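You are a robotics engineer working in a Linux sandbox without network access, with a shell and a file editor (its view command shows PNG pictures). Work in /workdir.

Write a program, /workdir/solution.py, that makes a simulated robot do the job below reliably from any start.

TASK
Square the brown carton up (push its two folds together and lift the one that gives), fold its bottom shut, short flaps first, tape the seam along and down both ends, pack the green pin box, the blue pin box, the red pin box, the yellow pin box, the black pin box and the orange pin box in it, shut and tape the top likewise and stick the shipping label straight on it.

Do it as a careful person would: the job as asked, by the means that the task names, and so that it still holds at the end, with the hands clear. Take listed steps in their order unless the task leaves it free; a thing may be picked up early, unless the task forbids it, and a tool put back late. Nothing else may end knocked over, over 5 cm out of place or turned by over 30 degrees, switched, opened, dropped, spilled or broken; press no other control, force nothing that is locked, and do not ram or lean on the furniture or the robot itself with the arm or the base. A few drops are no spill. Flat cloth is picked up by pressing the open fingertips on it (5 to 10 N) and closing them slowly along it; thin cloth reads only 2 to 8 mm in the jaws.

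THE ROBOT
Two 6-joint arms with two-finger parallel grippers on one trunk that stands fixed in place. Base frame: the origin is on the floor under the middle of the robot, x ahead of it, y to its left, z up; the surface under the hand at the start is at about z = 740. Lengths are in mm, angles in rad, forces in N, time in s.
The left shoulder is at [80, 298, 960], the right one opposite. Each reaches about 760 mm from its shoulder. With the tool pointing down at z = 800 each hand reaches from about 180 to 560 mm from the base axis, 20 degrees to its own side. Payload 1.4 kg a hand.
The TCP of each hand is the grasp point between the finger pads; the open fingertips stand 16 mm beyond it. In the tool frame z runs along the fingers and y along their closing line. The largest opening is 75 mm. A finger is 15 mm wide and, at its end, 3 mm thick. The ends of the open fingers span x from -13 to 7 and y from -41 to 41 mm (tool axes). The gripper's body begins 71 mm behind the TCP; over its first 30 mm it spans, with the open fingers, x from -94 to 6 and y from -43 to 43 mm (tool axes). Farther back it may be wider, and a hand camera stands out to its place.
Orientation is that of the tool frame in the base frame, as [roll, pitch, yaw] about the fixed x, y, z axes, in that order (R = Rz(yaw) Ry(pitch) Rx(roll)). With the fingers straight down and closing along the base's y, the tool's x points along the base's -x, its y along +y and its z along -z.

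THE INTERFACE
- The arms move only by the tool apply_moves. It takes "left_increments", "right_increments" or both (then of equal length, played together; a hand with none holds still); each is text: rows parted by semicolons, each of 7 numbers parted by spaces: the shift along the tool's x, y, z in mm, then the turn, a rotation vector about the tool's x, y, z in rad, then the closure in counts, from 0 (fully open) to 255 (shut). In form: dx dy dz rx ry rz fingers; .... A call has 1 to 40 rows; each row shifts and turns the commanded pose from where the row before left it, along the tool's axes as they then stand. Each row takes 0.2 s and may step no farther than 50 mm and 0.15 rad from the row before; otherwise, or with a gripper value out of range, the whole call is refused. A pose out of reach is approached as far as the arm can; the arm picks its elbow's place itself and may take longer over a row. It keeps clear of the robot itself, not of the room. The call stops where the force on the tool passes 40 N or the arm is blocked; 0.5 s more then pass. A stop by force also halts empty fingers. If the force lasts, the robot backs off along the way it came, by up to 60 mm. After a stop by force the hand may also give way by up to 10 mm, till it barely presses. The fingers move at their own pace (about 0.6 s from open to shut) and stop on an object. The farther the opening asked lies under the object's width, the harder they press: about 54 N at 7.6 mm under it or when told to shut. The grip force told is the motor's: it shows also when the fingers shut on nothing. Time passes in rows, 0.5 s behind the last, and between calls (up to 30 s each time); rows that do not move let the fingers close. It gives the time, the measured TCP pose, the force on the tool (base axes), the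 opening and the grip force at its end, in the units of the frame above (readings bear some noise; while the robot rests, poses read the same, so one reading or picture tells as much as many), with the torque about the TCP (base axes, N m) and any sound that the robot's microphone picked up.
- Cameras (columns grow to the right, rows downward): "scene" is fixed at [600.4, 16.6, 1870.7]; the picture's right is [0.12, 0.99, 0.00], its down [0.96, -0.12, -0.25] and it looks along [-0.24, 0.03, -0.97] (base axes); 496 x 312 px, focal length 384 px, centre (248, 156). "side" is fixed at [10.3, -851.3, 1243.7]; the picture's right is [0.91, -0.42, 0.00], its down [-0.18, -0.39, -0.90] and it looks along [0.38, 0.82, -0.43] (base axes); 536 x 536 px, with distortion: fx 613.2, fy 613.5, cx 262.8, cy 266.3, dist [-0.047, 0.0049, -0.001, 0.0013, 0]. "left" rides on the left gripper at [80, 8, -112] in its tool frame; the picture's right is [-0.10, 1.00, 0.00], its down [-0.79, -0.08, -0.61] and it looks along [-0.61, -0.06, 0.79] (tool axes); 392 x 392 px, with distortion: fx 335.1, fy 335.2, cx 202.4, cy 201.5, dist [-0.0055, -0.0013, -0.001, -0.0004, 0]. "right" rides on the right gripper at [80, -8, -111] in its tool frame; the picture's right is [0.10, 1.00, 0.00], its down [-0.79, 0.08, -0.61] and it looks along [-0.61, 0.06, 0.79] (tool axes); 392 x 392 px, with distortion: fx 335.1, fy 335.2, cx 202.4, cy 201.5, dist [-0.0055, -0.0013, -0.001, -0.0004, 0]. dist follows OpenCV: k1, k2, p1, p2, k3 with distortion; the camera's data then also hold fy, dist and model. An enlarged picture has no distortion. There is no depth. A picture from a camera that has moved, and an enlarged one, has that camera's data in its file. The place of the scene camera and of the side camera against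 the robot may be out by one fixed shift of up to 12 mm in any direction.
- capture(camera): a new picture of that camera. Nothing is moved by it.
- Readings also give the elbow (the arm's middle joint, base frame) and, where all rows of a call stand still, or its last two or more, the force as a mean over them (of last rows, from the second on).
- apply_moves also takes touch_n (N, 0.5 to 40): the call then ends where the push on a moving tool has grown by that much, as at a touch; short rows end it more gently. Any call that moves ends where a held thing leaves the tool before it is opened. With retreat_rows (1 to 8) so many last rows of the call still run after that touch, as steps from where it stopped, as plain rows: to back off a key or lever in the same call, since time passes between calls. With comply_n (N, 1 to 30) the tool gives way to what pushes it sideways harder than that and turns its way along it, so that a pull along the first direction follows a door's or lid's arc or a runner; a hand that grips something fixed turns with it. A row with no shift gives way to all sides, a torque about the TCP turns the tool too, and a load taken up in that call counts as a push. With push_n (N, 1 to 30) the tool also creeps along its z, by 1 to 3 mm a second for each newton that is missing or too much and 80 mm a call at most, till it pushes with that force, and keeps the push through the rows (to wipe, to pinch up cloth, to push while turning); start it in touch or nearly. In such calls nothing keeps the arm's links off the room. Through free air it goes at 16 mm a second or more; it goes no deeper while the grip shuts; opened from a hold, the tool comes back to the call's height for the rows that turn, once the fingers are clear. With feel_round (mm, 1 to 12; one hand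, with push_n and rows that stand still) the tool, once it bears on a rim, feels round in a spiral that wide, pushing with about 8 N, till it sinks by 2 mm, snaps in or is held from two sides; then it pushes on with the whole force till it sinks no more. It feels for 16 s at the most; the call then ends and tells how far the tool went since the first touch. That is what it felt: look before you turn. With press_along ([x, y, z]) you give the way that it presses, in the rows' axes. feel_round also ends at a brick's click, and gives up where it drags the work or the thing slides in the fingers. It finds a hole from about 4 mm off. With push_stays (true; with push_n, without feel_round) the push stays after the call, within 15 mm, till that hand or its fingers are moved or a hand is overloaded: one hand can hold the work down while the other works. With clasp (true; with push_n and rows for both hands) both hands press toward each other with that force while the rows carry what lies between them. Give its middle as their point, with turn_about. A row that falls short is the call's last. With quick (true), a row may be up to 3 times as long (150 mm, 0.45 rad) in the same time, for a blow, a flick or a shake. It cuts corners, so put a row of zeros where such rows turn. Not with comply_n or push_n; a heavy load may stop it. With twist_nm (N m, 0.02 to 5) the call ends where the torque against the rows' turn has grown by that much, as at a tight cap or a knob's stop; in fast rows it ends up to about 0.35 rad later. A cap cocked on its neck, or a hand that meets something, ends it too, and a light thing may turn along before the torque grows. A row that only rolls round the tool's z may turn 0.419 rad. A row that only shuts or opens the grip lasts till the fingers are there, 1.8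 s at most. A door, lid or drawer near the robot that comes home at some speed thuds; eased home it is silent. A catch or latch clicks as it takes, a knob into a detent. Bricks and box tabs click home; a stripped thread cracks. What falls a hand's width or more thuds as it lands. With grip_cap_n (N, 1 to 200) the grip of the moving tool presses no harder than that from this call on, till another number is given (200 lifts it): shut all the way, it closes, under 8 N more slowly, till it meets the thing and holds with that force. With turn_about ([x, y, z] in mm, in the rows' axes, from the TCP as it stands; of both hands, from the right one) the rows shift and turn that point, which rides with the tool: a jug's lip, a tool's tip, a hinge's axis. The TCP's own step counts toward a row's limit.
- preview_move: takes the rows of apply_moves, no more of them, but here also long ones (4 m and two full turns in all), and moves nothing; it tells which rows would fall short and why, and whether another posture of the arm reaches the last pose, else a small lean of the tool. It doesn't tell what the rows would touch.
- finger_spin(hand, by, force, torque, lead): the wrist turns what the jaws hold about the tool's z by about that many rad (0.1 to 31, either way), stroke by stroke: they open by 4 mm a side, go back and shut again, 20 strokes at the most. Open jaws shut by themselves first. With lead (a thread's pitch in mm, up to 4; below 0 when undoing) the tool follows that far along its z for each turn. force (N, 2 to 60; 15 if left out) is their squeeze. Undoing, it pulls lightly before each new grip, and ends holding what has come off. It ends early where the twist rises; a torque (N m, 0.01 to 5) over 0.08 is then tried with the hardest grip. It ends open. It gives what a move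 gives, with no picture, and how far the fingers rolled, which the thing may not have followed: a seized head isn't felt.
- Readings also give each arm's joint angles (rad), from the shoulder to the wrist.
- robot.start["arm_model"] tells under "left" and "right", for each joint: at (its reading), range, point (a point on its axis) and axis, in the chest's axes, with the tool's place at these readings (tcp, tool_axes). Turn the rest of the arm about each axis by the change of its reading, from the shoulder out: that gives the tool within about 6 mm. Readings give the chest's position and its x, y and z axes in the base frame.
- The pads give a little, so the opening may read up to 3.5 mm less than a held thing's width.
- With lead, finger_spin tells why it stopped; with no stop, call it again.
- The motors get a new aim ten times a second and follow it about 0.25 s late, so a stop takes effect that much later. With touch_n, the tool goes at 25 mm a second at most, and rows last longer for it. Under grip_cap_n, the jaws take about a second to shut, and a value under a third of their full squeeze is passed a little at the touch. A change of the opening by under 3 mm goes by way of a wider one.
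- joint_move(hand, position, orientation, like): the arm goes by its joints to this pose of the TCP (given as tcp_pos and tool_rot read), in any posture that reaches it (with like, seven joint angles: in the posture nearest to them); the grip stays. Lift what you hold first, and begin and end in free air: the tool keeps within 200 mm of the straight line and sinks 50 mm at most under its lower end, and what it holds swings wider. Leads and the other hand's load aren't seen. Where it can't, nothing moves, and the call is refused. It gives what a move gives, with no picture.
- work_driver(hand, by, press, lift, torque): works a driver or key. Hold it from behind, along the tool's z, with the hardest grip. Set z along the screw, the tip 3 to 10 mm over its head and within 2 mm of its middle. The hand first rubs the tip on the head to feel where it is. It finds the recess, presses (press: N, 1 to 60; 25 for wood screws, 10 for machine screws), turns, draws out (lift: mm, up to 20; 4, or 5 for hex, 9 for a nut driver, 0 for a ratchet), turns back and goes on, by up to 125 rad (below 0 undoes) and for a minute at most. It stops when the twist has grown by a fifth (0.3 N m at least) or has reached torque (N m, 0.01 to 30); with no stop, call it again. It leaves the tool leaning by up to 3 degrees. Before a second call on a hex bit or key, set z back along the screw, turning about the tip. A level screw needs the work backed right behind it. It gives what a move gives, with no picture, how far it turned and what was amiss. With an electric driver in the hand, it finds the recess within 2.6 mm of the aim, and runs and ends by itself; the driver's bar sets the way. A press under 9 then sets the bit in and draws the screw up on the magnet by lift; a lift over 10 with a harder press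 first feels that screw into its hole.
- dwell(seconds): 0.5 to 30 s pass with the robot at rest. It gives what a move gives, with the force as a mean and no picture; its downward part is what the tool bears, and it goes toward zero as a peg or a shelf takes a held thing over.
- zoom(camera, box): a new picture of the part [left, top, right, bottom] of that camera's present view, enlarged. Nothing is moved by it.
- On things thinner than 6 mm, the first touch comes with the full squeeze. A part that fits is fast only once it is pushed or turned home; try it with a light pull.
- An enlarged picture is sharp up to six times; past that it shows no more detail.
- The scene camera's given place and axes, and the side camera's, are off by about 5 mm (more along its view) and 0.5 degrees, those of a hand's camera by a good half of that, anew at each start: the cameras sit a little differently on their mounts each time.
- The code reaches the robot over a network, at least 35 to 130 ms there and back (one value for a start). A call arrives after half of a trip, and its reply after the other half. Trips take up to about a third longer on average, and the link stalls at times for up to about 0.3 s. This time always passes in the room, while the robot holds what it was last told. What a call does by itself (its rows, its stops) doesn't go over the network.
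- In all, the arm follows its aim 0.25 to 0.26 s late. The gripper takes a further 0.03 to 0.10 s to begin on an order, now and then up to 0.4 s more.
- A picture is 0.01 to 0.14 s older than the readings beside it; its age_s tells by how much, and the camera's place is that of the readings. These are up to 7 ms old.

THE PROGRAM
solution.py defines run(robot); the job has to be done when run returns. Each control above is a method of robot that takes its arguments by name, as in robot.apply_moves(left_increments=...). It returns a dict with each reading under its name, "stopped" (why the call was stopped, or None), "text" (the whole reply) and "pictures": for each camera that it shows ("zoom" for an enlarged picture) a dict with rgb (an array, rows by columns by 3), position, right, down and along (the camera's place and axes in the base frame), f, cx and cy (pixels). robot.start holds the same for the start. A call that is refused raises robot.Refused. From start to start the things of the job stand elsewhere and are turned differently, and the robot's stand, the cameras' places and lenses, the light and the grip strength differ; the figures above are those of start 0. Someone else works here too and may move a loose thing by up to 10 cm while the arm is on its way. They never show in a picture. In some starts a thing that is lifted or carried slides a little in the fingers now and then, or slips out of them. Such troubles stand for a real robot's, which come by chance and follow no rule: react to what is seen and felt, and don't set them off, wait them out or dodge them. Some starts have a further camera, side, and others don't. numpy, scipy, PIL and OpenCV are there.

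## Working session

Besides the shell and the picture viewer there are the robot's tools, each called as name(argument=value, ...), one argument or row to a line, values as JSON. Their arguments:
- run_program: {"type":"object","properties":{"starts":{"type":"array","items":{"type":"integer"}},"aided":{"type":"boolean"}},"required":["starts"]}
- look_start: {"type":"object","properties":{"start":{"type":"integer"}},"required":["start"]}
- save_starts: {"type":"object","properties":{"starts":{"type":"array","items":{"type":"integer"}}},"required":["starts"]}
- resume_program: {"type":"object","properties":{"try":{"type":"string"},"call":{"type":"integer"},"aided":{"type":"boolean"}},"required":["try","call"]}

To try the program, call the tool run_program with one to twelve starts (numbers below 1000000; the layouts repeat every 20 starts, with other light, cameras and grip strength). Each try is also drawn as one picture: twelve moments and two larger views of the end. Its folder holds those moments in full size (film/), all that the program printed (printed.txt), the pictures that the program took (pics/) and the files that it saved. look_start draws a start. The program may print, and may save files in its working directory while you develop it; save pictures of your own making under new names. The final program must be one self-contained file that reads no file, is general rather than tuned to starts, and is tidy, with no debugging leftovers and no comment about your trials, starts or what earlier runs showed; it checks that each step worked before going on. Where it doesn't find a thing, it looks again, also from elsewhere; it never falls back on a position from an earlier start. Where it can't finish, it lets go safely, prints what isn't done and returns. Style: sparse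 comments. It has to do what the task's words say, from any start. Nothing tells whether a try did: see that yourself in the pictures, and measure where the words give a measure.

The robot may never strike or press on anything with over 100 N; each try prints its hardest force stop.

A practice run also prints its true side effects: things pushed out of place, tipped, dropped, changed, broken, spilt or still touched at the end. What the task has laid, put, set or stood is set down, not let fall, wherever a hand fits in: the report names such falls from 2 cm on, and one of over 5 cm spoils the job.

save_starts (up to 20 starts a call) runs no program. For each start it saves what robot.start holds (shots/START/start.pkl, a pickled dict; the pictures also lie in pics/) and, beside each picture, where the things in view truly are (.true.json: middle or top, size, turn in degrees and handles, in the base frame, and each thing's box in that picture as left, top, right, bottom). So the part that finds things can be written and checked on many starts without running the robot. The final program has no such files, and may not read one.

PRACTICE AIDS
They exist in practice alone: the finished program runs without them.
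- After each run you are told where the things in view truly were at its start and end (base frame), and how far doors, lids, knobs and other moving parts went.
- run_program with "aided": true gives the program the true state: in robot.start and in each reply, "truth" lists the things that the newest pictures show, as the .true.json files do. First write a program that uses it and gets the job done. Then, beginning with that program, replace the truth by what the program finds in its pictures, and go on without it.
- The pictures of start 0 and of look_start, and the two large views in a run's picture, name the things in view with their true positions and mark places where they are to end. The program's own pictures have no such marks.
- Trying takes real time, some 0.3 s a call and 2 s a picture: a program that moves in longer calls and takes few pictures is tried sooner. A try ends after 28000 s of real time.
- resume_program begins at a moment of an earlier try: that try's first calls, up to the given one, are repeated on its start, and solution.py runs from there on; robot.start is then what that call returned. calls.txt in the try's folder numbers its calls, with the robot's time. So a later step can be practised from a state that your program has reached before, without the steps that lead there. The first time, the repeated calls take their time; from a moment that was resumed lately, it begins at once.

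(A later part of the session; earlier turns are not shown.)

```bash
cd /workdir; cat src/g_carton.py | tail -n +291
```

```text
    def draw_to(self, goal, shape):
        """Slides the open carton over the table by one of its long flaps."""
        def step(attempt):
            self.locate(shape)
            for k in range(3):
                far, turn = gap_between(self.carton, goal)
                if far < 7 + 3 * k and turn < rad(3 + k):
                    return
                self.draw(goal, shape[0][4])
                self.locate(shape)

        self.persist(step)

    def draw(self, goal, rim):
        L = self.L
        path = [blend(self.carton, goal, s) for s in np.linspace(0, 1, 5)]

        def pinching(option, C, up=0.0):
            u, v, lean = option
            return C @ tip([u, v, rim - 22 + up], rx(-rad(lean)) @ -Z, Y)

        def worth(option, floor):
            poses = [pinching(option, C, up) for C, up in [(path[0], 42), (path[-1], 60)] + [(C, 0) for C in path]]
            cost = option[1] / 400 + 0.4 * (option[0] < 0) + 0.1 * (option[2] > 40)
            return self.ease(L, poses, ("arm", "carton"), floor + cost) - cost

        option, ease = best_of(itertools.product((81.5, -81.5), (0, 40, 80), (35, 20, 50)), worth)
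        self.note("clasp", option, ease)
        L.fingers = counts(40)
        self.travel({L: pinching(option, path[0], 42)})
        self.settle(L)
        self.move({L: pinching(option, path[0])}, step=15)
        self.grip(L, 0)
        self.note("drawing", L.gap)
        need(self.holds(L, 3, 2), "the fingers missed the flap")
        self.move({L: [pinching(option, C) for C in path]}, step=14, turn=0.07, rest=2)
        self.settle(L, tries=2)
        self.grip(L, 40)
        self.move({L: pinching(option, goal, 60)})
        self.carton = goal

    def stand_inverted(self):
        def step(attempt):
            if not attempt or self.locate(SQUARED, INVERTED_OPEN) is SQUARED:
                self.turn_over(vec(0, -14, 82), 180, 126, braced=True)
                self.locate(INVERTED_OPEN)

        self.persist(step)

    def stand_upright(self):
        """From where it stands on its open flaps, by two quarter turns."""
        def to_middle(_):
            self.locate(INVERTED_SHUT)
            self.slide_to(self.middle_spot, 150)

        def first_turn(attempt):
            if self.locate(INVERTED_SHUT, *[ON_ITS_SIDE][:attempt]) is INVERTED_SHUT:
                self.turn_over(118 * Z, 170, 81)
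                self.locate(ON_ITS_SIDE)

        def second_turn(attempt):
            if not attempt or self.locate(ON_ITS_SIDE, UPRIGHT_OPEN) is ON_ITS_SIDE:
                self.turn_over(vec(-12, 0, 83), 145, 71)
                self.locate(UPRIGHT_OPEN)

        for step in (to_middle, first_turn, second_turn):
            self.persist(step)

    def fold_bottom_shorts(self):
        def step(attempt):
            if attempt:
                self.locate(INVERTED_OPEN, CREASED)
            self.crease_shorts()
            need(self.locate(CREASED, INVERTED_OPEN) is CREASED, "the short flaps do not stay down")

        self.persist(step)

    def crease_shorts(self):
        """Folds both short flaps right in and pinches their creases, so that they stay down."""
        arms = self.L, self.R
        M = shifted(self.carton, (HINGE_INVERTED - 4) * Z)

        def hand(arm, pitch, y, z, opening=75):
            """y and z: the inner fingertip."""
            return M @ tip([0.9 * pitch - 40, -arm.side * (y + opening / 2), z], ry(-rad(pitch)) @ -Z, -X)

        pitches = {arm: best_of((8, 14, 20), lambda p, _: self.ease(
            arm, [hand(arm, p, y, z) for y, z in ((145, 62), (46, 35), (46, -25))], ("arm", "carton")))[0] for arm in arms}

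        def hands(*places):
            return {arm: [hand(arm, pitches[arm], *p) for p in places] for arm in arms}

        self.L.fingers = self.R.fingers = 0
        self.travel({arm: p[0] for arm, p in hands((145, 62)).items()})
        self.settle(*arms)
        self.move(hands((122, 62)), step=12)
        for a, b in ((0, 40), (40, 80)):
            for arm in arms:
                arm.push(M[:3, :3] @ rx(-arm.side * rad(b - 20)) @ (3 * arm.side * Y))
            self.move(hands(*[(110 + 7 * math.cos(t) - 62 * math.sin(t), 62 * math.cos(t) + 3 * math.sin(t))
                              for t in rad(np.linspace(a, b, 4))]), step=8)
            self.note("shorts", b)
        for arm in arms:
            arm.push(-3 * Z)
        self.move(hands((46, 3), (48, -25), (58, -26)), step=10, rest=2)
        self.grip(arms, 8)
        self.hold(*arms)
        self.note("creased", self.L.gap, self.R.gap)
        self.grip(arms, 75)
        for arm in arms:
            arm.push()
        self.move(hands((48, -25), (46, 30), (145, 45)))

    def on_far_flap(self, hinge, angle, lean, opening, radius, out, v, along=None):
        """The left hand, its outer finger on the far long flap; lean is the hand's own angle about the hinge."""
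        flap, hand = ry(-rad(angle)), ry(-rad(lean))
        place = vec(80, v, hinge) + flap @ vec(3 + out, 0, radius) - opening / 2 * hand[:, 0]
        return self.carton @ tip(place, -hand[:, 2] - (along or np.interp(v, [40, 85], [0.7, 0.45])) * Y, Y)

    def near_flap_hand(self, hinge, v):
        """Gives poses of the right hand on the near long flap, leaning so that it clears that flap and the robot."""
        R = self.R

        def hand(option, angle, radius, out=0.0, back=100):
            lean, along, roll = option
            place = vec(-80, v - back, hinge) + ry(rad(angle)) @ vec(-6 - out, 0, radius)
            way = vec(math.tan(rad(lean - angle / 9)), along, -1)
            return self.carton @ tip(place, way, -X) @ pose(rz(rad(roll)))

        def worth(option, floor):
            cost = abs(np.subtract(option, (55, 0.7, 0))) @ [0.004, 0.2, 0.002]
            poses = [hand(option, *p) for p in ((0, -15, 30, 45), (0, -15, 0, 45), (0, 66, 12), (45, 63), (90, 60))]
            ease = self.ease(R, poses, ("arm", "carton"), floor + cost)
            if ease > floor + cost:
                flap = [block(self.carton, -83, -80, -110, 110, hinge, hinge + 80)]
                balls = R.balls(R.ik(poses[1]))
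                ease = min(ease, 0.5 + outside(balls[15:22], flap) / 10, between(balls, self.L.balls()) / 30)
            return ease - cost

        option, ease = best_of(itertools.product((55, 47, 40, 33), (0.7, 0.35, 1.1), (0, -45, 45, -90, 90)), worth)
        self.note("clasp", option, ease)
        return lambda *place: hand(option, *place)

    def fold_far_flap(self, hinge, v, along):
        """Bends the far long flap in a pinch, which pushes the carton nowhere."""
        L = self.L
        L.fingers = counts(40)
        self.travel({L: self.on_far_flap(hinge, 0, 0, 3, 105, 0, v, along)})
        self.settle(L)
        self.move({L: self.on_far_flap(hinge, 0, 0, 3, 60, 0, v, along)}, step=15)
        self.grip(L, 0)
        self.note("pinch", L.gap)
        need(self.holds(L, 3, 2), "the fingers missed the far flap")
        L.push(-5 * Z)
        self.move({L: [self.on_far_flap(hinge, a, a, 3, 60, 0, v, along) for a in (10, 20, 30, 40, 58)]}, turn=0.09, rest=2)
        self.bent = 1
        self.note("far55")

    def shut_bottom(self):
        self.fold_far_flap(HINGE_INVERTED, 40, 0.7)
        self.shut_longs(HINGE_INVERTED, 40)

    def shut_top(self):
        """The right fingers hold both short flaps down until the far long flap lies over them."""
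        L, R, C = self.L, self.R, self.carton

        def on_short(arm, angle, radius, out=0.0, y=None):
            place = vec(-32 * arm.side, -110 * arm.side, HINGE_UPRIGHT - 4) + rx(-arm.side * rad(angle)) @ vec(
                0, -arm.side * (6 + out), radius)
            if arm is L:
                return C @ tip(place, vec(0, -1.2, -1), Y)
            return C @ tip([place[0], place[1] if y is None else y, place[2] - 3 * (angle >= 90)], vec(0.42, 0, -1), -X)

        def arcs(*angles, out=0.0):
            return {L: [on_short(L, a * 1.1, 58 - a / 12, out) for a in angles], R: [on_short(R, a, 68, out) for a in angles]}

        L.fingers = R.fingers = 255
        self.travel({arm: p[0] for arm, p in arcs(0, out=28).items()})
        self.settle(L, R)
        self.move(arcs(0, out=4), step=12)
        for a, b in ((0, 45), (45, 90)):
            for arm in (L, R):
                arm.push(C[:3, :3] @ rx(-arm.side * rad(b - 20)) @ (3 * arm.side * Y))
            self.move(arcs(*np.linspace(a, b, 4)), step=8)
        self.note("shorts", L.where(C), R.where(C))
        for opening in (25, 50, 75):
            R.fingers = counts(opening)
            R.push(-3 * Z)
            self.move({R: on_short(R, 90, 68, 0, -42 + 0.56 * opening)}, step=7)
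        self.settle(R, tolerance=3, tries=1)
        self.note("across", L.where(C), R.where(C))
        R.push(-6 * Z)
        L.push()
        self.move({L: [on_short(L, 90, 50, 12), shifted(on_short(L, 90, 30, 60), 30 * C[:3, 1])], R: R.aim})
        self.note("held", R.where(C))
        self.fold_far_flap(HINGE_UPRIGHT, 85, 1.1)
        R.push()
        self.move({R: [shifted(R.aim, C[:3, :3] @ vec(*d)) for d in ((-10, 0, 22), (-22, -50, 70), (-40, -90, 100))]})
        self.shut_longs(HINGE_UPRIGHT, 85)

    def shut_longs(self, hinge, v):
        """The far flap is bent already; the left hand ends holding both long flaps down."""
        L, R, C = self.L, self.R, self.carton[:3, :3]

        def far(angle, lean, opening, radius=60, out=0.0):
            return self.on_far_flap(hinge, angle, lean, opening, radius, out, v,
                                    np.interp(lean, [10, 58], [0.45, 1.1]) if v > 60 else 0.7)

        pinched = L.fingers == 255 and L.loads
        if not pinched:
            L.fingers = 255
            self.travel({L: far(15, 10, 0, 66, 20)})
        near, R.fingers = self.near_flap_hand(hinge, v), 255
        self.travel({R: near(0, -15, 30, 45)})
        self.move({R: near(0, -15, -1, 45)}, step=8, rest=2)
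        L.push(C @ vec(-2.5, 0, -7) * (1 if pinched else 0.5))
        R.push(C @ vec(2.5, 0, 0))
        if pinched:
            L.fingers = counts(36)
            self.move({L: [far(60, 52, 18), far(63, 40, 36), far(70, 25, 36)], R: R.aim}, turn=0.12, step=10, rest=1)
            L.fingers = counts(58)
        else:
            self.move({L: [far(a, 10, 0, 64, 3) for a in (15, 35, 55, 70)], R: R.aim}, step=10, rest=1)
        opening = 58 if pinched else 0
        L.push(-9 * Z)
        R.push()
        self.move({L: [far(80, 10, opening), far(90, -5, opening)], R: R.aim}, turn=0.12, step=10, rest=1)
        self.note("far80", L.where(self.carton))
        need(self.lies_at(L, hinge + 8, 13), "the far flap did not go down")
        L.fingers = 255
        L.push(-15 * Z)
        self.move({L: [far(90, -10, opening / 2, 56, 3), far(90, -15, 0, 54, 3)], R: R.aim}, turn=0.12, step=10, rest=3)
        self.note("far90", L.where(self.carton))
        need(self.lies_at(L, hinge + 4), "the far flap does not lie flat")
        self.move({R: [near(0, 20, 12, 70), near(0, 66, 12, 95)]})
        for a, b, f in ((0, 30, 4), (30, 60, 5), (60, 90, 9)):
            force = ry(rad(b)) @ X * f
            R.push(C @ force)
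            L.push(C @ vec(-0.7 * force[0], 0, -15))
            self.move({R: [near(t, 66 - t / 15) for t in np.linspace(a, b, 4)], L: L.aim}, step=8, rest=2)
        self.note("near90", L.where(self.carton), R.where(self.carton))
        need(self.lies_at(R, hinge + 2, 10), "the near flap does not lie flat")
        self.bent = 2
        L.fingers = counts(50)
        self.move({L: [far(90, lean, opening, 54, 3) for lean, opening in ((-14, 25), (-8, 50), (0, 50))]}, step=8, rest=2)
        R.push()
        self.move({R: shifted(R.aim, C @ vec(-70, -15, 35))})

    def press_longs(self, hinge):
        """Presses long flaps down that have been shut before."""
        L = self.L
        L.fingers = 0
        self.travel({L: self.on_far_flap(hinge, 90, 0, 75, 42.5, 75, 50)})
        self.settle(L)
        for f in (0, 6, 12, 17):
            L.push(-f * Z)
            self.move({L: self.on_far_flap(hinge, 90, 0, 75, 42.5, 0, 50)}, step=8, rest=1)
        self.note("pressed down", L.where(self.carton))
        need(self.lies_at(L, hinge + 4), "the long flaps do not lie flat")

    def check_shut(self, hinge):
        self.note("shut", self.L.where(self.carton))
        need(self.lies_at(self.L, hinge + 4), "the long flaps do not lie flat")
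        self.locate(rim_edges(hinge + 3) + [(0, 0, -110, 110, hinge + 3)], busy=self.L, least=0.2)

    def lies_at(self, arm, height, tolerance=8.0):
        return abs(arm.where(self.carton)[2] - height) < tolerance
```

```bash
cd /workdir; cat src/b_motion.py
```

```text
PLAY = rad([0.17, 0.06, 0.03, 0.03, 0.06, 0.08])
FLEX = vec(0.04, 0.04, 0.05, 0.055, 0.055, 0.03)
PLATFORM = (pose(None, [0, 0, 825]), vec(161, 428, 31))
MAST = (pose(None, [-22, 0, 1200]), vec(32, 32, 330))
TIP = vec(0, 0, 16)
PARK = vec(-0.9, -0.45, 1.85, 1.1, 1.57, 0)


class Failed(Exception):
    pass


def need(condition, trouble):
    if not condition:
        raise Failed(trouble)


def succeeds(step, *arguments):
    try:
        step(*arguments)
        return True
    except Failed:
        return False


class Arm:
    """One arm. Poses handed in and out are true ones; the motors' frame differs by the joint offsets."""

    def __init__(self, name, start):
        self.name, self.side = name, 1 if name == "right" else -1
        self.offset, self.bias, self.way = np.zeros((3, 6))
        self.shift = np.zeros(3)
        self.fingers, self.loads, self.held = 0, {}, None
        self.q = None
        self.take(start)
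        self.cmd, self.last, self.lost, self.home = self.read.copy(), None, False, self.q
        self.nominal_mount = self.mount = inv(self.read) @ camera_pose(start["pictures"][name])

    def take(self, reply):
        n = self.name
        self.read = pose(Rotation.from_euler("xyz", reply[n + "_tool_rot"]).as_matrix(), reply[n + "_tcp_pos"])
        q = np.array(reply[n + "_joint angles"])[[0, 1, 3, 4, 5, 6]]
        if self.q is not None:
            self.way = np.clip(self.way + (q - self.q) / 0.003, -1, 1)
        self.q = q
        self.force = np.array(reply.get(n + "_mean force", reply[n + "_force"]), float)
        self.gap, self.squeeze = reply[n + "_finger_gap"], reply[n + "_gripper_force"]

    def fk(self, q):
        return shifted(fk(self.side, q), self.shift)

    def ik(self, T):
        return ik(self.side, shifted(T, -self.shift))[0]

    @property
    def strain(self):
        return ik(self.side, self.cmd)[0] - self.q

    @property
    def links(self):
        """Joint angles beyond the gears' play and give, without the offsets."""
        return self.q - PLAY * self.way - FLEX * self.strain

    @property
    def now(self):
        return self.fk(self.links + self.offset)

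    @property
    def aim(self):
        return self.last if self.last is not None else self.now

    def give(self, q):
        """How far the joints yield to the loads: each a force that the hand exerts, and its point in the tool."""
        if not self.loads:
            return np.zeros(6)
        T, points, ways = chain(self.side, q)
        torque = sum((np.cross(at(T, p) - points, f) * ways).sum(1) for f, p in self.loads.values())
        return torque / STIFFNESS * (1 + FLEX)

    def motor(self, T):
        q = self.ik(T)
        q = q - self.offset + self.bias + self.give(q)
        return fk(self.side, np.clip(q, Q_LOW + 0.004, Q_HIGH - 0.004))

    def margin(self, T):
        q, m = ik(self.side, shifted(T, -self.shift))
        q = q - self.offset
        return min(m + 0.03, (q - Q_LOW).min(), (Q_HIGH - q).min())

    def push(self, force=None, point=TIP):
        """Sets the force that the next moves are to exert."""
        self.loads.pop("push", None)
        if force is not None:
            self.loads["push"] = np.asarray(force, float), point

    def where(self, frame, point=TIP):
        return at(inv(frame) @ self.now, point)

    def balls(self, q=None):
        q = self.q + self.offset if q is None else q
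        return body(self.side, q, 75 * (1 - self.fingers / 255), self.held) + np.r_[self.shift, 0]

    def own_room(self, q):
        """How far the arm is, at these motor angles, from where the robot refuses to go nearer to itself."""
        links, hull = body(self.side, q)[:15], placed(fk(self.side, q), HULL)
        return min(outside(np.vstack([links[4:], hull]), [PLATFORM]), between(hull, links[:5]) - 6)


def camera_pose(picture):
    R = np.array([picture["right"], picture["down"], picture["along"]], float).T
    return pose(Rotation.from_matrix(R).as_matrix(), picture["position"])


def counts(opening):
    return int(round(min(255, max(0, 255 * (1 - opening / 75)))))


class Motion:
    def __init__(self, robot):
        self.robot = robot
        self.L, self.R = Arm("left", robot.start), Arm("right", robot.start)
        self.reply, self.heard = robot.start, ""
        self.blocks = {"table": [block(pose(), 0, 1000, -1000, 1000, TABLE - 100, TABLE)],
                       "leaflet": [block(pose(ry(0.42), [560, 0, 850]), -25, 25, -330, 330, -200, 200)]}

    def took(self, reply):
        self.reply = reply
        self.L.take(reply)
        self.R.take(reply)
        self.heard += "".join(line for line in reply["text"].splitlines() if line.startswith("heard"))

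    def other(self, arm):
        return self.L if arm is self.R else self.R

    def play(self, plans, **options):
        """Sends motor poses, a row each. Returns why it stopped, or None."""
        total = len(next(iter(plans.values())))
        for first in range(0, total, 40):
            text = {}
            for arm, poses in plans.items():
                rows, last = [], arm.cmd
                for T in poses[first:first + 40]:
                    D = inv(last) @ T
                    rows.append(" ".join(f"{v:.5f}" for v in [*D[:3, 3], *rotvec(D[:3, :3])]) + f" {arm.fingers}")
                    last = T
                text[arm.name + "_increments"] = ";".join(rows)
            self.took(self.robot.apply_moves(**text, **options))
            stopped = self.reply["stopped"]
            for arm, poses in plans.items():
                part = poses[first:first + 40]
                short = arm.name + " hand out of reach" in self.reply["text"]
                if stopped:
                    arm.cmd = arm.read if "measured one" in stopped else nearest_on([arm.cmd] + part, arm.read)
                else:
                    arm.cmd = part[-1]
                arm.lost |= bool(stopped) or short
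            if stopped:
                return stopped
        return None

    def move(self, paths, step=30.0, turn=0.1, rest=0, **options):
        """Straight lines through true poses; the arms pass their waypoints together."""
        paths = {arm: [p] if isinstance(p, np.ndarray) else list(p) for arm, p in paths.items()}
        count = max(len(p) for p in paths.values())
        paths = {arm: [arm.aim] + p + p[-1:] * (count - len(p)) for arm, p in paths.items()}
        plans = {arm: [] for arm in paths}
        for k in range(count):
            gaps = np.array([gap_between(p[k], p[k + 1]) for p in paths.values()])
            n = max(1, math.ceil(max(gaps[:, 0].max() / step, gaps[:, 1].max() / turn) - 1e-6))
            for arm, p in paths.items():
                plans[arm] += [arm.motor(blend(p[k], p[k + 1], (i + 1) / n)) for i in range(n)]
        for arm, p in paths.items():
            plans[arm] = eased(arm, arm.motor(p[0]), plans[arm])
        stopped = self.play(refined({arm: p + p[-1:] * rest for arm, p in plans.items()}), **options)
        for arm, p in paths.items():
            arm.last = None if stopped else p[-1]
        need(not stopped or "touch_n" in options, stopped)
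        return stopped

    def hold(self, *arms, rows=2, **options):
        return self.play({arm: [arm.cmd] * rows for arm in arms}, **options)

    def grip(self, arms, opening, **options):
        arms = [arms] if isinstance(arms, Arm) else arms
        for arm in arms:
            arm.fingers = counts(opening)
        return self.hold(*arms, rows=1, **options)

    def settle(self, *arms, tolerance=1.8, tries=3):
        """Trims the joint commands until the readings match the aims; for free air."""
        for _ in range(tries):
            off = {arm: arm.aim for arm in arms
                   if max(np.divide(gap_between(arm.now, arm.aim), (1, 0.01))) > tolerance}
            if not off:
                return
            for arm, T in off.items():
                arm.bias = np.clip(arm.bias + 0.9 * (arm.ik(T) - arm.links - arm.offset), -0.2, 0.2)
            self.move(off)

    def room(self, arm, q, ignore=(), other=None):
        """Least distance of the arm, at these joint angles, from all that it could meet."""
        balls = arm.balls(q)
        gaps = [outside(balls[4:], self.things(ignore) + [MAST]), arm.own_room(q - arm.offset) - 5]
        if arm.held is not None:
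            load = balls[-len(arm.held):]
            gaps += [outside(load, [PLATFORM]) + 10, between(load, np.vstack([balls[:5], [60, -300 * arm.side, 900, 50]]))]
        if "arm" not in ignore:
            gaps.append(between(balls, self.other(arm).balls() if other is None else other) - 30)
        return min(gaps)

    def things(self, ignore=()):
        return [b for name, parts in self.blocks.items() if name not in ignore for b in parts]

    def ease(self, arm, poses, ignore=("arm",), floor=-math.inf):
        """1 where all poses are well within reach and clear, below 0 where one isn't; gives up under floor."""
        ease = min(1.0, min(arm.margin(T) for T in poses) / 0.3)
        for T in poses:
            if ease <= floor:
                break
            ease = min(ease, self.room(arm, arm.ik(T), ignore) / 20)
        return ease

    def route(self, arm, goal, ignore=()):
        """Joint waypoints to the goal that keep clear of everything."""
        first = arm.ik(arm.aim)
        ends = [min(18, self.room(arm, q, ignore) - 3) for q in (first, goal)]

        def shortfall(qs):
            worst = 0
            for a, b in zip(qs, qs[1:]):
                for q in np.linspace(a, b, 2 + int(abs(b - a).max() / 0.09))[1:]:
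                    wanted = min(18, *(e + 40 * abs(q - end).max() for e, end in zip(ends, (first, goal))))
                    worst = max(worst, wanted - self.room(arm, q, ignore))
                    if worst > least:
                        return worst
            return worst

        def raised(q, by):
            return np.clip(q + by * vec(0, -0.9, 0.25, 0.4, 0, 0), Q_LOW + 0.05, Q_HIGH - 0.05)

        rng = np.random.default_rng(0)
        middle = (first + goal) / 2
        options = [[], [raised(middle, 0.3)], [raised(first, 0.3), raised(goal, 0.3)], [raised(middle, 0.6)],
                   [raised(first, 0.6), raised(goal, 0.6)], [raised(first, 0.3), PARK, raised(goal, 0.3)]]
        options += [[np.clip(raised(middle, 0.4) + rng.normal(0, 0.2 + k / 150, 6), Q_LOW + 0.1, Q_HIGH - 0.1)]
                    for k in range(60)]
        best, least = None, math.inf
        for via in options:
            if all(abs(ik(arm.side, fk(arm.side, q))[0] - q).max() < 1e-3 for q in via):
                lack = shortfall([first] + via + [goal])
                if lack < least:
                    best, least = via, lack
                if lack <= 0:
                    break
        return [first] + best + [goal]

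    def travel(self, goals, rate=0.12, ignore=()):
        """Goes by the joints, through free air, to poses or joint angles."""
        goals = {arm: T if T.ndim == 2 else arm.fk(T) for arm, T in goals.items()}
        plans = {}
        for arm, T in goals.items():
            self.resume(arm)
            qs = self.route(arm, arm.ik(T), ignore + (("arm",) if len(goals) > 1 else ()))
            path = [q for a, b in zip(qs, qs[1:]) for q in np.linspace(a, b, 2 + int(abs(b - a).max() / rate))[1:]]
            if arm.held is None:
                arm.bias = np.zeros(6)
            plans[arm] = eased(arm, arm.motor(arm.aim), [arm.motor(arm.fk(q)) for q in path])
        count = max(len(p) for p in plans.values())
        stopped = self.play(refined({arm: p + p[-1:] * (count - len(p)) for arm, p in plans.items()}))
        for arm, T in goals.items():
            arm.last = None if stopped else T
        need(not stopped, stopped)

    def resume(self, arm):
        """After a stop the commanded pose is known only roughly; this sets it anew."""
        if arm.lost:
            T = arm.motor(arm.now)
            try:
                self.took(self.robot.joint_move(hand=arm.name, position=list(T[:3, 3]),
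                                                orientation=list(Rotation.from_matrix(T[:3, :3]).as_euler("xyz"))))
                arm.cmd, arm.last, arm.lost = T, None, False
            except self.robot.Refused:
                pass

    def park(self, *arms):
        away = {arm: PARK for arm in arms if arm.last is None or abs(arm.ik(arm.last) - PARK).max() > 0.01}
        if away:
            self.travel(away)

    def withdraw(self, *arms):
        """After a mishap: eases off, opens any grip, rises and parks."""
        for arm in arms:
            arm.loads, arm.held, arm.bias, arm.last = {}, None, np.zeros(6), None
            if arm.squeeze > 5 and arm.fingers > 225:
                self.grip(arm, min(75, arm.gap + 14))
        for arm in arms:
            up = shifted(arm.now, np.clip(TABLE + 215 - arm.now[2, 3], 50, 150) * Z)
            if abs(arm.q + arm.offset - PARK).max() > 0.3:
                succeeds(self.move, {arm: up})
            succeeds(self.park, arm) or succeeds(self.park, arm)

    def persist(self, step, tries=3, arms=None):
        """Tries a step anew, from a fresh look, where it fails."""
        for attempt in range(tries):
            try:
                return step(attempt)
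            except Failed as trouble:
                self.note("failed", str(trouble)[:90])
                if attempt == tries - 1:
                    raise
                self.withdraw(*(arms or (self.R, self.L)))

    def note(self, *a):
        pass

    def holds(self, arm, width, tolerance=4.0):
        return abs(arm.gap - width) < tolerance


def best_of(options, worth):
    """The best option and its worth; worth gets the best so far, to give up early."""
    best, most = None, -math.inf
    for option in options:
        value = worth(option, most)
        if value > most:
            best, most = option, value
    return best, most


def eased(arm, first, poses, rows=5):
    """Spreads a change of trim or load over the first rows."""
    jump = ik(arm.side, arm.cmd)[0] - ik(arm.side, first)[0]
    rows = min(rows, len(poses))
    return [fk(arm.side, ik(arm.side, T)[0] + jump * (1 - (i + 1) / rows)) if i + 1 < rows else T
            for i, T in enumerate(poses)]


def refined(plans):
    """Splits rows that are too long for the robot."""
    out = {arm: [] for arm in plans}
    last = {arm: arm.cmd for arm in plans}
    for k in range(len(next(iter(plans.values())))):
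        gaps = np.array([gap_between(last[arm], p[k]) for arm, p in plans.items()])
        n = max(1, math.ceil(max(gaps[:, 0].max() / 48, gaps[:, 1].max() / 0.145)))
        for arm, p in plans.items():
            out[arm] += [blend(last[arm], p[k], (i + 1) / n) for i in range(n)]
            last[arm] = p[k]
    return out


def nearest_on(poses, T):
    """The pose on a polyline of poses that is nearest to T."""
    best, least = poses[0], math.inf
    for A, B in zip(poses, poses[1:]):
        d = np.r_[B[:3, 3] - A[:3, 3], 100 * rotvec(B[:3, :3] @ A[:3, :3].T)]
        e = np.r_[T[:3, 3] - A[:3, 3], 100 * rotvec(T[:3, :3] @ A[:3, :3].T)]
        s = min(1.0, max(0.0, d @ e / (d @ d + 1e-9)))
        miss = np.linalg.norm(e - s * d)
        if miss < least:
            best, least = blend(A, B, s), miss
    return best
```

```bash
cd /workdir; cat src/h_tape.py src/f_gun.py
```

```text
TAIL, END_LEAN = 52.0, 52.0
ON_WALL, ON_TOP, IN_AIR = vec(0.5, 0, 0.6), vec(0.5, 0.6, 0), vec(0.6, 0.6, 0.6)


class Taping(Carton):
    def gun_on(self, top, s, h, lean):
        """The tool with the gun's roller s along the seam and h over the top, the handle leaning forward."""
        lean = rad(lean)
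        nose, back = -(Z * math.cos(lean) + Y * math.sin(lean)), Z * math.sin(lean) - Y * math.cos(lean)
        return self.carton @ pose(np.column_stack([nose, back, np.cross(nose, back)]), [0, s, top + h]) @ self.grasp

    def roll(self, s, h, lean, force=(0, 0), free=IN_AIR, **options):
        """Moves the roller, pressing along and up; what it lags by in the free directions is added to the next move."""
        R, C, roller = self.R, self.carton, inv(self.grasp)[:3, 3]
        R.push(C[:3, :3] @ vec(0, *force), roller)
        self.move({R: shifted(self.gun_on(self.top, s, h, lean), C[:3, :3] @ self.lag)}, **{"step": 6, **options})
        place = R.where(C, roller) - self.top * Z
        self.lag = np.clip(self.lag + free * (vec(0, s, h) - place), -14, 14)
        self.note("roll", s, h, place, self.lag, self.heard.count("rip"))
        return place

    def pinning(self, poses):
        """Where the left fingertips can press on the far flap while the gun passes these poses."""
        L, R = self.L, self.R
        passing = np.vstack([R.balls(R.ik(T)) for T in poses])
        passing[np.arange(len(passing)) % (len(passing) // len(poses)) > 25, 3] -= 30

        def hand(option, up=0.0):
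            v, inward, along, turn = option
            return self.carton @ tip([62, v, self.top + up], vec(-inward, -along, -1), rz(rad(turn)) @ Y)

        def worth(option, floor):
            value = min(1.0, min(L.margin(hand(option, up)) for up in (0, 30)) / 0.12)
            if value > floor:
                value = min(value, (between(L.balls(L.ik(hand(option))), passing) - 15) / 45)
            return min(value, self.ease(L, [hand(option)], ("arm", "carton"), floor)) if value > floor else value

        option, ease = best_of(itertools.product((20, -20, 55, -60, 90), (0.5, 0.8, 1.1, 1.5, 1.9), (0.4, 0.8, 0, 1.3, -0.3),
                                                 (0, 45, -45, -90, 90)), worth)
        self.note("clasp", option, ease)
        return hand(option), hand(option, 30)

    def pin(self):
        """The left hand makes way for the gun and holds the carton down by its far edge."""
        L = self.L
        L.push()
        self.move({L: shifted(L.aim, self.carton[:3, :3] @ vec(0, 15, 22))}, step=12)
        L.fingers = 255
        pin, over = self.pinning([self.gun_on(self.top, *e) for e in (
            (-55, 12, 14), (0, 12, 20), (50, 12, 32), (105, 12, END_LEAN), (128, 5, END_LEAN), (128, -TAIL, END_LEAN),
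            (133, -TAIL, 36))])
        self.travel({L: over})
        self.move({L: pin}, step=10)
        L.push(-22 * Z)
        self.move({L: pin}, rest=2)

    def start_strip(self):
        """Feels for the top, then lays tape up the right end wall and onto the seam. Corners are passed unloaded."""
        R = self.R
        self.lag = np.zeros(3)
        R.push()
        self.travel({R: self.gun_on(self.top, -92, 45, 12)})
        self.move({R: self.gun_on(self.top, -92, 26, 12)})
        self.settle(R)
        self.roll(-92, 12, 12, (0, -1.5), ON_TOP, step=4, rest=1)
        above = self.roll(-92, 12, 12, (0, -2), ON_TOP, rest=1)[2] - 11.5
        need(abs(above) < 12, "the roller did not meet the flaps")
        self.grasp = shifted(self.grasp, -above * X)
        for s, h in ((-100, 28), (-145, 20), (-145, -TAIL)):
            self.roll(s, h, 12, step=14, free=IN_AIR * (h < 0))
        self.heard = ""
        self.roll(-127, -TAIL, 12, free=ON_WALL)
        self.lag[1] = 0
        wall = self.roll(-125, -TAIL, 12, (6.5, 0), ON_WALL, rest=3)[1]
        self.carton = shifted(self.carton, (wall + 123.5) * self.carton[:3, 1])
        self.roll(-125, -38, 12, (6.5, 1.5), ON_WALL, step=4)
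        self.heard = self.heard.replace("snap", "")
        for h in (-25, -13):
            self.roll(-125, h, 12, (6.5, 1.5), ON_WALL, step=4)
        self.note("wall")
        for s, h, force, free in ((-125, -13, (3, 0.7), ON_WALL), (-125, -13, (0.3, 0), ON_WALL), (-124, 6, (0, 0), ON_WALL),
                                  (-114, 15, (0, 0), IN_AIR), (-104, 15, (0, 0), IN_AIR)):
            self.roll(s, h, 12, force, free)
        self.lag[2] = 0
        self.roll(-104, 12, 12, (0, -2), ON_TOP)
        self.roll(-104, 12, 12, (0, -6.5), ON_TOP, rest=2)
        for s in (-80, -55):
            self.roll(s, 12, 12, (1, -6.5), ON_TOP)
        need("snap" not in self.heard and self.heard.count("rip") > 2, "the tape did not take")

    def end_strip(self):
        """Runs on along the seam and down the left end wall, and tips the blade onto the tape."""
        for s, lean in ((-15, 18), (25, 26), (55, 38), (80, 50), (93, END_LEAN), (103, END_LEAN)):
            self.roll(s, 12, lean, (0.9, -6.5), ON_TOP, step=7)
        self.note("laid")
        for s, h, force, free in ((103, 12, (0.4, -3), ON_TOP), (103, 12, (0, -0.3), ON_TOP), (120, 12, (0, 0), ON_TOP),
                                  (130, 2, (0, 0), IN_AIR), (130, -10, (0, 0), IN_AIR)):
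            self.roll(s, h, END_LEAN, force, free)
        self.lag[1] = 0
        self.roll(127, -10, END_LEAN, (-2, 0), ON_WALL)
        self.roll(127, -10, END_LEAN, (-6.5, 0), ON_WALL, rest=2)
        for h in (-26, -42):
            self.roll(127, h, END_LEAN, (-6.5, -1.3), ON_WALL, step=4)
        whole = "snap" not in self.heard and self.heard.count("rip") > 10
        self.heard = ""
        self.roll(127, -TAIL - 2, END_LEAN, (-6.5, -1.3), ON_WALL, step=4)
        self.note("down")
        for lean in (42, 36, 30):
            if "snap" not in self.heard or lean == 42:
                self.roll(127, -TAIL, lean, (-4, 0), ON_WALL, turn=0.05, rest=2)
        whole &= "snap" in self.heard
        self.roll(138, -TAIL, 36)
        self.roll(150, -10, 22, step=14)
        self.roll(150, 60, 5, step=20)
        self.R.push()
        self.note("ended", whole)
        need(whole, "the tape did not come off in one piece")

    def tape(self, top):
        """The left hand is holding both long flaps down."""
        L, self.top = self.L, top
        self.persist(lambda _: self.take_gun([TAPING_GRASP]), 4, [self.R])
        self.start_strip()
        self.note("started")
        self.pin()
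        self.end_strip()
        L.push()
        self.move({L: shifted(L.aim, 30 * Z)})
        self.park(L)

    def seal(self, hinge, v, shape, shut):
        """Shuts the flaps and tapes them; after a mishap it goes on from the flaps that are bent by then."""
        self.bent = 0

        def step(_):
            if not self.bent:
                self.draw_to(self.work_spot, shape)
                shut()
                self.check_shut(hinge)
            else:
                self.locate(ajar_edges(hinge))
                if max(np.divide(gap_between(self.carton, self.work_spot), (22, rad(9)))) > 1:
                    self.slide_to(self.work_spot, hinge - 30)
                    self.locate(ajar_edges(hinge))
                if self.bent == 1:
                    self.shut_longs(hinge, v)
                    self.check_shut(hinge)
                else:
                    self.press_longs(hinge)
            self.tape(hinge + 3)

        self.persist(step, 5)
        self.put_gun_down()

    def seal_bottom(self):
        self.seal(HINGE_INVERTED, 40, CREASED, self.shut_bottom)

    def seal_top(self):
        self.seal(HINGE_UPRIGHT, 85, UPRIGHT_OPEN, self.shut_top)


GUN_WEIGHT, GUN_MIDDLE, HANDLE_WIDTH = 4.8, vec(-125, 45, 0), 21.5


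def gun_grasp(tilt, way):
    """The tool in the gun's frame; way is +1 with the camera toward the nose, -1 toward the handle's end."""
    return pose(axes(ry(-rad(tilt)) @ -Z, way * X), [-188 + 2 * way, 33.3, -2])


TAPING_GRASP = gun_grasp(20, 1)
PLAIN_GRASPS = [gun_grasp(tilt, -1) for tilt in (25, 15, 35)]


def outline(frame, x0, x1, y0, y1, z=15.0):
    """Points along the sides of an oblong, as balls."""
    corners = [(x0, y0), (x1, y0), (x1, y1), (x0, y1), (x0, y0)]
    points = np.vstack([np.linspace(a, b, 12) for a, b in zip(corners, corners[1:])])
    return placed(frame, np.c_[points, np.tile([z, 0], (len(points), 1))])


class Layout(Sight):
    """Chooses where on the table each step is done."""

    def inside_table(self, points):
        x, y, _ = at(inv(self.leaflet), points).T
        return min(x.min() + 335, y.min() + 575, 510 - y.max())

    def from_boxes(self, balls):
        return outside(balls, [b for name in COLOURS for b in self.blocks.get(name, [])] + [MAST])

    def squaring_spot(self, slack=0.0):
        """Where the flat carton should lie, with room for the hands at its folds."""
        here = self.carton

        def worth(F, _):
            fold = np.vstack([outline(F, -128, 128, 60, 112), outline(F, -20, 60, 112, 135)])
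            right = at(F, -286 * Y)
            lacks = [self.from_boxes(outline(F, -128, 128, -272, 112)) - 25, self.from_boxes(fold) - 42,
                     outside(outline(F, -128, 128, -272, 112, 5), self.blocks["leaflet"]) - 8,
                     F[0, 3] - 305, right[0] - np.interp(right[1], [-450, -300], [345, 305]), (440 - F[0, 3]) / 2,
                     self.inside_table(at(F, [[-40, -110, 0], [-40, 110, 0]])), (F[0, 3] - F[1, 3] - 275) / 3]
            far, turn = gap_between(F, here)
            return np.minimum(lacks, 0).sum() - 0.05 * far - 10 * turn - slack * (F is not here)

        return best_of([here] + [level(here[0, 3] + x, here[1, 3] + y, TABLE, yaw_of(here) * k) for k in (1, 0.5, 0)
                                 for x in range(-40, 101, 10) for y in range(-90, 21, 10)], worth)[0]

    def plan_spots(self):
        """Where the carton is shut and taped (the gun must clear the mast), turned over, and packed."""
        foot = self.leaflet[0, 3]
        x = np.clip(380, foot - 230, foot - 139)
        y, yaw = (np.interp(x, [332, 350, 380, 420], a) for a in ([-175, -150, -105, -70], [32, 36, 44, 50]))
        self.work_spot = level(x, y, TABLE, rad(yaw))
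        x = np.clip(330, foot - 220, foot - 150)
        self.middle_spot = level(x, -40, TABLE)
        across = math.sqrt(450 ** 2 - (x - 60) ** 2)
        self.packing_spot = level(x, 300 - across, TABLE, math.atan2(x - 60, across))

    def parking_spot(self, flat):
        """A place for the gun, out of the way and turned so that the hand can take it either way round."""
        things = self.things(("table", "gun")) + flat_blocks(flat)
        fold = [block(flat, -40, 70, -300, -270, 0, 200)]
        carton = [block(self.work_spot, -83, 83, -113, 113, 0, 200)]

        def worth(G, floor):
            balls = placed(G, GUN_PLAN)
            values = [(outside(balls, things) - 4) / 25, outside(balls, fold) / 25, outside(balls, carton) / 130,
                      (self.inside_table(at(G, [GUN_MIDDLE])) - 10) / 60]
            bonus = 0.1 * np.minimum(values, 1.5).sum()
            for grasps in ([TAPING_GRASP], PLAIN_GRASPS):
                if min(1, *values) + bonus > floor:
                    values.append(1.3 * self.grasp_for([G], grasps, floor / 1.3 - bonus)[1])
            return min(1, *values) + bonus

        options = [level(*self.on_table(x, y), TABLE + 29, rad(yaw)) @ pose(None, -GUN_MIDDLE)
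                   for x in range(-320, 70, 20) for y in range(-560, -230, 20) for yaw in range(-135, 136, 10)]
        return best_of([G for G in options if self.R.margin(G @ TAPING_GRASP) > 0.05], worth)[0]

    def grasp_for(self, places, grasps, floor=-math.inf):
        return best_of(grasps, lambda H, best: self.ease(self.R, [shifted(G @ H, h * Z) for G in places for h in (0, 80)],
                                                         ("arm", "gun", "table"), max(best, floor)))


class Gun(Layout):
    def look_for_gun(self):
        middle = at(self.gun, [-140, 45, 0])
        self.park(self.R)
        self.set_gun(self.seek("tape gun", find_gun, middle, (230, 230), [self.scene_view(middle, 280)]))

    def take_gun(self, grasps, bound_for=()):
        R = self.R
        self.look_for_gun()
        looked_twice = False
        for _ in range(4):
            H, ease = self.grasp_for([self.gun, *bound_for], grasps)
            T, middle = self.gun @ H, at(self.gun, [-140, 45, 0])
            R.fingers = counts(50)
            self.travel({R: shifted(T, 80 * Z)})
            self.move({R: shifted(T, 50 * Z)})
            self.settle(R)
            view, before = self.scene_view(middle, 280), self.gun
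            self.note("above", ease, gun_stays(view, before), view)
            if gun_stays(view, before) or looked_twice:
                break
            self.look_for_gun()
            looked_twice = gap_between(before, self.gun)[0] < 8
        if self.gun_home is None:
            self.gun_home = self.gun
        need(not self.move({R: T}, step=15, touch_n=18), "the hand met something over the tape gun")
        self.settle(R, tries=2)
        self.grip(R, 0, grip_cap_n=200)
        need(self.holds(R, HANDLE_WIDTH), "the tape gun's handle was missed")
        self.grasp, R.held = H, placed(inv(H), GUN_BALLS)
        R.loads["weight"] = GUN_WEIGHT * Z, at(inv(H), GUN_MIDDLE)
        del self.blocks["gun"]
        self.move({R: shifted(T, 70 * Z)}, step=15)
        need(self.holds(R, HANDLE_WIDTH), "the tape gun slipped from the fingers")

    def lay_gun(self, G):
        R, T = self.R, G @ self.grasp
        self.travel({R: shifted(T, 70 * Z)})
        self.move({R: shifted(T, 25 * Z)})
        self.settle(R)
        self.move({R: T}, step=8)
        R.loads, R.held = {}, None
        self.move({R: T}, rest=2)
        self.set_gun(G)
        self.grip(R, 50)
        self.move({R: shifted(T, 80 * Z)})

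    def put_gun_down(self):
        """Lays the gun on its spot if it is still in the hand."""
        R = self.R
        for _ in range(3):
            if "gun" not in self.blocks and self.holds(R, HANDLE_WIDTH):
                succeeds(self.lay_gun, self.gun_spot)
        if "gun" not in self.blocks:
            self.set_gun(level(*at(R.now @ inv(self.grasp), GUN_MIDDLE)[:2], TABLE + 29) @ pose(None, -GUN_MIDDLE))
            super().withdraw(R)

    def withdraw(self, *arms):
        R = self.R
        if R in arms and "gun" not in self.blocks:
            R.push()
            R.last = None
            succeeds(self.move, {R: shifted(R.now, 50 * Z)})
            self.put_gun_down()
        super().withdraw(*arms)

    def move_gun(self, G):
        def step(_):
            self.take_gun(PLAIN_GRASPS, [G])
            self.lay_gun(G)
            self.look_for_gun()
            far, turn = gap_between(self.gun @ pose(None, GUN_MIDDLE), G @ pose(None, GUN_MIDDLE))
            self.note("gun", far, deg(turn))
            need(far < 20 and turn < 0.2, "the tape gun does not lie where it should")

        self.persist(step, 4)

    def park_gun(self):
        self.plan_spots()
        self.gun_spot = self.parking_spot(self.squaring_spot(6))
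        self.move_gun(self.gun_spot)
```

```bash
cd /workdir; cat src/i_pack.py src/j_label.py
```

```text
BOX_WIDTH, BOX_WEIGHT = 43.0, 2.3
BOX_BALLS = np.array([[-18, 0, -15, 24], [18, 0, -15, 24]], float)
# The fingertips' way into the carton (along, height, the hand's lean): gripper and camera only just pass the rim.
ENTRY = [(-5, 213, 20), (5, 125, 5), (6, 80, 0), (-13, 62, 0)]
# A place in the carton: the grasp (lean, the box's middle from the fingers) and the rest of the way.
FAR = (18, -24), [(-27, 47, 8), (-43, 30, 18), (-45, 18, 18)]
NEAR = (0, 26), [(-6, 45, 0), (-3, 17, 0)]
UPPER = (0, 0), [(-6, 48, 0)]
UPPER_FAR = (18, 24), [(-27, 60, 8), (-42, 57, 18), (-43, 48, 18)]
LAYERS = [[[FAR], [NEAR]], [[UPPER, UPPER_FAR]]]


def box_grasp(lean, offset, sideways=0.0):
    """The tool in the frame of a box's lid; the camera is toward that frame's x."""
    return tip([-offset, 0, -19], rx(rad(sideways)) @ ry(rad(lean)) @ -Z, X)


class Packing(Taping):
    def look_for_box(self, name):
        """From the scene camera, then with the left hand from above; updates every box that is seen."""
        middle = self.boxes[name][:3, 3] if name in self.boxes else vec(*self.on_table(-130, 330), TABLE + 30)
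        self.park(self.L)
        for attempt in range(4):
            view = self.view_from(self.L, middle, 200 + 70 * attempt) if attempt else self.scene_view(middle, 200)
            found = find_boxes(view, middle, (150 + 40 * attempt,) * 2)
            for other, (_, box) in found.items():
                if other not in self.packed:
                    self.set_box(other, box)
            if name in found:
                return
        raise Failed(f"the {name} pin box was not found")

    def pick_ease(self, name, box, H, floor=-math.inf):
        T = box @ H
        return self.ease(self.L, [T, shifted(T, 50 * Z)], ("arm", "table", name), floor)

    def pick_for(self, name, box, grasps):
        """The best of these grasps, and the box's frame turned to suit it."""
        self.L.fingers = counts(58)
        return best_of(itertools.product((box, box @ level(0, 0, 0, math.pi)), grasps),
                       lambda o, floor: self.pick_ease(name, *o, floor))

    def take_box(self, name, box, H):
        L, label = self.L, self.boxes[name] @ level(0, -6.5, 0)
        L.fingers = counts(60)
        self.travel({L: shifted(box @ H, 45 * Z)})
        self.settle(L)
        view = self.hand_view(L)
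        score, seen = fit_edges([view], BOX_EDGES, label, 14, spread_of(8, 2), 0.8)
        self.note("boxseen", score, inv(label) @ seen, view)
        need(score > 0.4, f"the {name} pin box is not where it was")
        box = seen @ inv(label) @ box
        T = box @ H
        need(not self.move({L: [shifted(T, 28 * Z), T]}, step=15, touch_n=15), f"the hand met something over the {name} pin box")
        self.settle(L, tries=1)
        self.grip(L, 0)
        need(self.holds(L, BOX_WIDTH + 3, 6.5), f"the {name} pin box was missed")
        self.blocks.pop(name, None)
        self.carried = name, box, H
        L.held, L.loads["weight"] = placed(inv(H), BOX_BALLS), (BOX_WEIGHT * Z, inv(H)[:3, 3])
        self.move({L: shifted(T, 50 * Z)}, step=20)
        self.note("gripped", name, L.gap)
        need(self.holds(L, BOX_WIDTH), f"the {name} pin box slipped from the fingers")

    def let_go_box(self):
        L = self.L
        L.loads, L.held, self.carried = {}, None, None
        self.move({L: L.aim}, rest=1)
        self.grip(L, 51)

    def withdraw(self, *arms):
        """A box that is still in the hand goes back where it was."""
        L = self.L
        if L in arms and self.carried and self.holds(L, BOX_WIDTH):
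            L.last = None
            succeeds(self.move, {L: shifted(L.now, max(20, TABLE + 225 - L.now[2, 3]) * Z)})
            succeeds(self.set_down, *self.carried)
        self.carried = None
        super().withdraw(*arms)

    def set_down(self, name, place, H):
        L, T = self.L, place @ H
        self.travel({L: shifted(T, 50 * Z)})
        self.move({L: shifted(T, 12 * Z)}, step=15)
        self.settle(L, tries=2)
        self.move({L: T}, step=5)
        self.let_go_box()
        self.set_box(name, place)
        self.move({L: shifted(T, 50 * Z)})

    def restage(self, name, grasps):
        """Moves a box to a free place on the table where one of these grasps can take it."""
        leans = [box_grasp(lean, offset, sideways) for sideways in (0, 12, -12, 22, -22) for offset in (0, 25, -25)
                 for lean in (15, 0, 30, 45, -15)]
        (box, H), ease = self.pick_for(name, self.boxes[name], leans)
        others = self.things(("table", name)) + [block(self.packing_spot, -130, 130, -160, 160, 0, 200)]

        def worth(place, floor):
            value = min(1.0, (outside(placed(place, BOX_BALLS), others) - 10) / 25,
                        self.inside_table(place[None, :3, 3]) / 50)
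            for G in (H, grasps[0]):
                if value > floor:
                    value = min(value, self.pick_ease(name, place, G, floor))
            return value

        spots = [self.on_table(x, y) for y in range(480, 200, -35) for x in range(-290, 60, 35)]
        place, room = best_of([level(x, y, TABLE + 30, math.atan2(300 - y, 60 - x) + rad(turn))
                               for turn in (0, 40, -40, 80, -80) for x, y in spots], worth)
        self.note("clasp", "restage", name, ease, room)
        self.take_box(name, box, H)
        self.set_down(name, place, H)

    def clear_work_spot(self):
        for name in list(self.boxes):
            zones = [block(self.packing_spot, -83, 83, -113, 113, 0, 200), block(self.middle_spot, -90, 90, -140, 140, 0, 200)]
            if outside(placed(self.boxes[name], BOX_BALLS), zones) < 25:
                self.persist(lambda _: (self.look_for_box(name), self.restage(name, [box_grasp(*NEAR[0])])))

    def put_in(self, across, grasp, stations):
        L = self.L
        way = [self.carton @ tip([across * np.interp(z, [80, 213], [1, 0.5]), v, z],
                                 ry(-across / 600) @ rx(-rad(lean)) @ -Z, Y) for v, z, lean in ENTRY + stations]
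        self.travel({L: way[0]})
        self.settle(L)
        try:
            self.move({L: way[1:3]}, step=20)
            self.settle(L, tolerance=2.5, tries=1)
            self.move({L: way[3:]}, step=6, turn=0.05, touch_n=15)
            off = at(inv(self.carton) @ way[-1], TIP) - L.where(self.carton)
            self.note("put", off, L.force)
            need(abs(off).max() < 11, "the pin box does not go into its place")
            self.let_go_box()
        finally:
            above = [T for T in way if T[2, 3] > L.now[2, 3] + 4]
            succeeds(self.move, {L: above[::-1] or way[:1]}, 20)

    def pack_box(self, name, free):
        options = [(slot, *way) for slot in free for way in slot[1]]
        grasps = [box_grasp(*o[1]) for o in options]
        for again in (False, True):
            self.look_for_box(name)
            (box, H), ease = self.pick_for(name, self.boxes[name], grasps)
            if ease > 0.15 or again:
                break
            self.restage(name, grasps)
        slot, grasp, stations = next(o for o, G in zip(options, grasps) if G is H)
        self.locate(UPRIGHT_OPEN)
        self.take_box(name, box, H)
        self.put_in(slot[0], grasp, stations)
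        free.remove(slot)
        self.packed.append(name)

    def pack(self):
        self.draw_to(self.packing_spot, UPRIGHT_OPEN)
        names = iter(COLOURS)
        for layer in LAYERS:
            free = [(across, ways) for ways in layer for across in (30, -30)]
            for _, name in zip(list(free), names):
                self.persist(lambda _: self.pack_box(name, free), 4)


LABEL_ACROSS, LAYING_PITCH = -34.0, 28
LABEL_BALLS = np.array([[x, 0, z, 22] for x in (-20, 20) for z in (45, 90)], float)


def label_hand(frame, y, z, pitch, swing):
    """The fingers one above the other, pitched down along the label's length and swung within its plane."""
    R = rx(-rad(pitch)) @ rz(rad(swing))
    return frame @ tip([0.7 * swing, y, z], R @ Y, -R @ X)


def peeling(label, pitch, swing):
    at_end = label_hand(label, -43, -4, pitch, swing)
    return [at_end @ pose(None, -back * Z) for back in (40, 22, 0)] + [
        label_hand(label, y, z, pitch, swing) for y, z in ((-38, 6), (-46, 20), (-52, 55), (-45, 115))]


class Labelling(Packing):
    def look_for_label(self):
        middle = self.label[:3, 3]
        self.park(self.R)
        self.set_label(self.seek("label", find_label, middle, (160, 160), [self.scene_view(middle, 220)]))

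    def label_pinch(self):
        """The pitch and swing with which the right hand best gets at the label, and how easily."""
        def worth(option, floor):
            cost = (option[0] - 45) / 50 + abs(option[1]) / 60
            return min(0.7, self.ease(self.R, peeling(self.label, *option), ("arm", "label", "feeder"), floor + cost)) - cost

        self.R.fingers = counts(30)
        return best_of(itertools.product((45, 52, 60), (0, 8, -8, 15, -15, 22)), worth)

    def take_label(self):
        """Pinches the end that juts out of the feeder and peels the label off."""
        R = self.R
        self.look_for_label()
        (pitch, swing), ease = self.label_pinch()
        self.note("clasp", pitch, swing, ease)
        poses = peeling(self.label, pitch, swing)
        self.travel({R: poses[0]})
        self.move({R: poses[1]})
        self.settle(R)
        self.move({R: poses[2]}, step=8)
        self.settle(R, tolerance=1.2)
        self.note("at end", R.where(self.label), R.force)
        self.move({R: poses[3]}, step=4)
        self.grip(R, 0)
        self.note("pinched", R.where(self.label), R.force, R.gap)
        self.move({R: poses[4:]}, step=7)
        R.held = LABEL_BALLS
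        return swing

    def lay_label(self, top, swing):
        """Lays the free end on first; the left fingers hold it down while the right ones let go, then dab it on."""
        L, R = self.L, self.R

        def left(v, z):
            return top @ tip([0, v, z], vec(0, -0.6, -1), Y)

        def right(*places):
            return [label_hand(top, y, z, LAYING_PITCH, swing) for y, z in places]

        def dab(v):
            L.push()
            self.move({L: [left(L.where(top)[1], 16), left(v, 16), left(v, 4)]}, step=12)
            L.push(-7 * Z)
            self.move({L: left(v, 2)}, rest=2)

        L.fingers = counts(40)
        self.travel({R: right((-20, 110))[0]})
        feeder = self.label[:3, 3]
        need(find_label(self.scene_view(feeder, 220), feeder, (100, 100)) is None, "the label stayed on its feeder")
        self.move({R: right((-18, 80))})
        self.settle(R)
        self.move({R: right((-18, 58), (-28, 36), (-36, 18), (-40, 9))}, step=5, rest=2)
        R.held = None
        self.note("lying", R.where(top), R.force)
        self.travel({L: left(42, 50)})
        self.settle(L)
        for v in (42, 24, 8):
            dab(v)
        self.note("pressed", L.where(top))
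        self.grip(R, 10)
        self.move({R: right((-62, 10), (-90, 12), (-130, 60))}, step=6)
        self.move({R: right((-190, 130))})
        self.note("freed")
        for v in (-6, -20, -34, -48):
            dab(v)
        L.push()
        self.move({L: left(-48, 45)})
        self.note("wiped")

    def ready_label(self):
        self.persist(lambda _: (self.locate(UPRIGHT_SHUT), self.slide_to(self.middle_spot, 65)))
        self.look_for_label()
        parked, ease = self.gun, self.label_pinch()[1]
        self.set_gun(self.gun_home)
        in_the_way = self.label_pinch()[1] > ease + 0.15
        self.set_gun(parked)
        if in_the_way:
            self.return_gun()

    def stick_label(self):
        def top():
            return self.carton @ pose(None, [LABEL_ACROSS, 0, HINGE_UPRIGHT + 3])

        self.persist(lambda _: (self.locate(UPRIGHT_SHUT), self.lay_label(top(), self.take_label())))
        del self.blocks["label"]
        self.locate(UPRIGHT_SHUT)
        score, label = fit_edges([self.scene_view(top()[:3, 3], 160)], LABEL_EDGES, top(), 25, spread_of(12, 1), 0.8)
        self.note("label", score, inv(top()) @ label)
        need(score > 0.3 and gap_between(top(), label)[1] < rad(6), "the label does not lie straight on the carton")

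    def return_gun(self):
        if self.gun_home is not None and max(np.divide(gap_between(self.gun, self.gun_home), (35, 0.2))) > 1:
            self.move_gun(self.gun_home)
```

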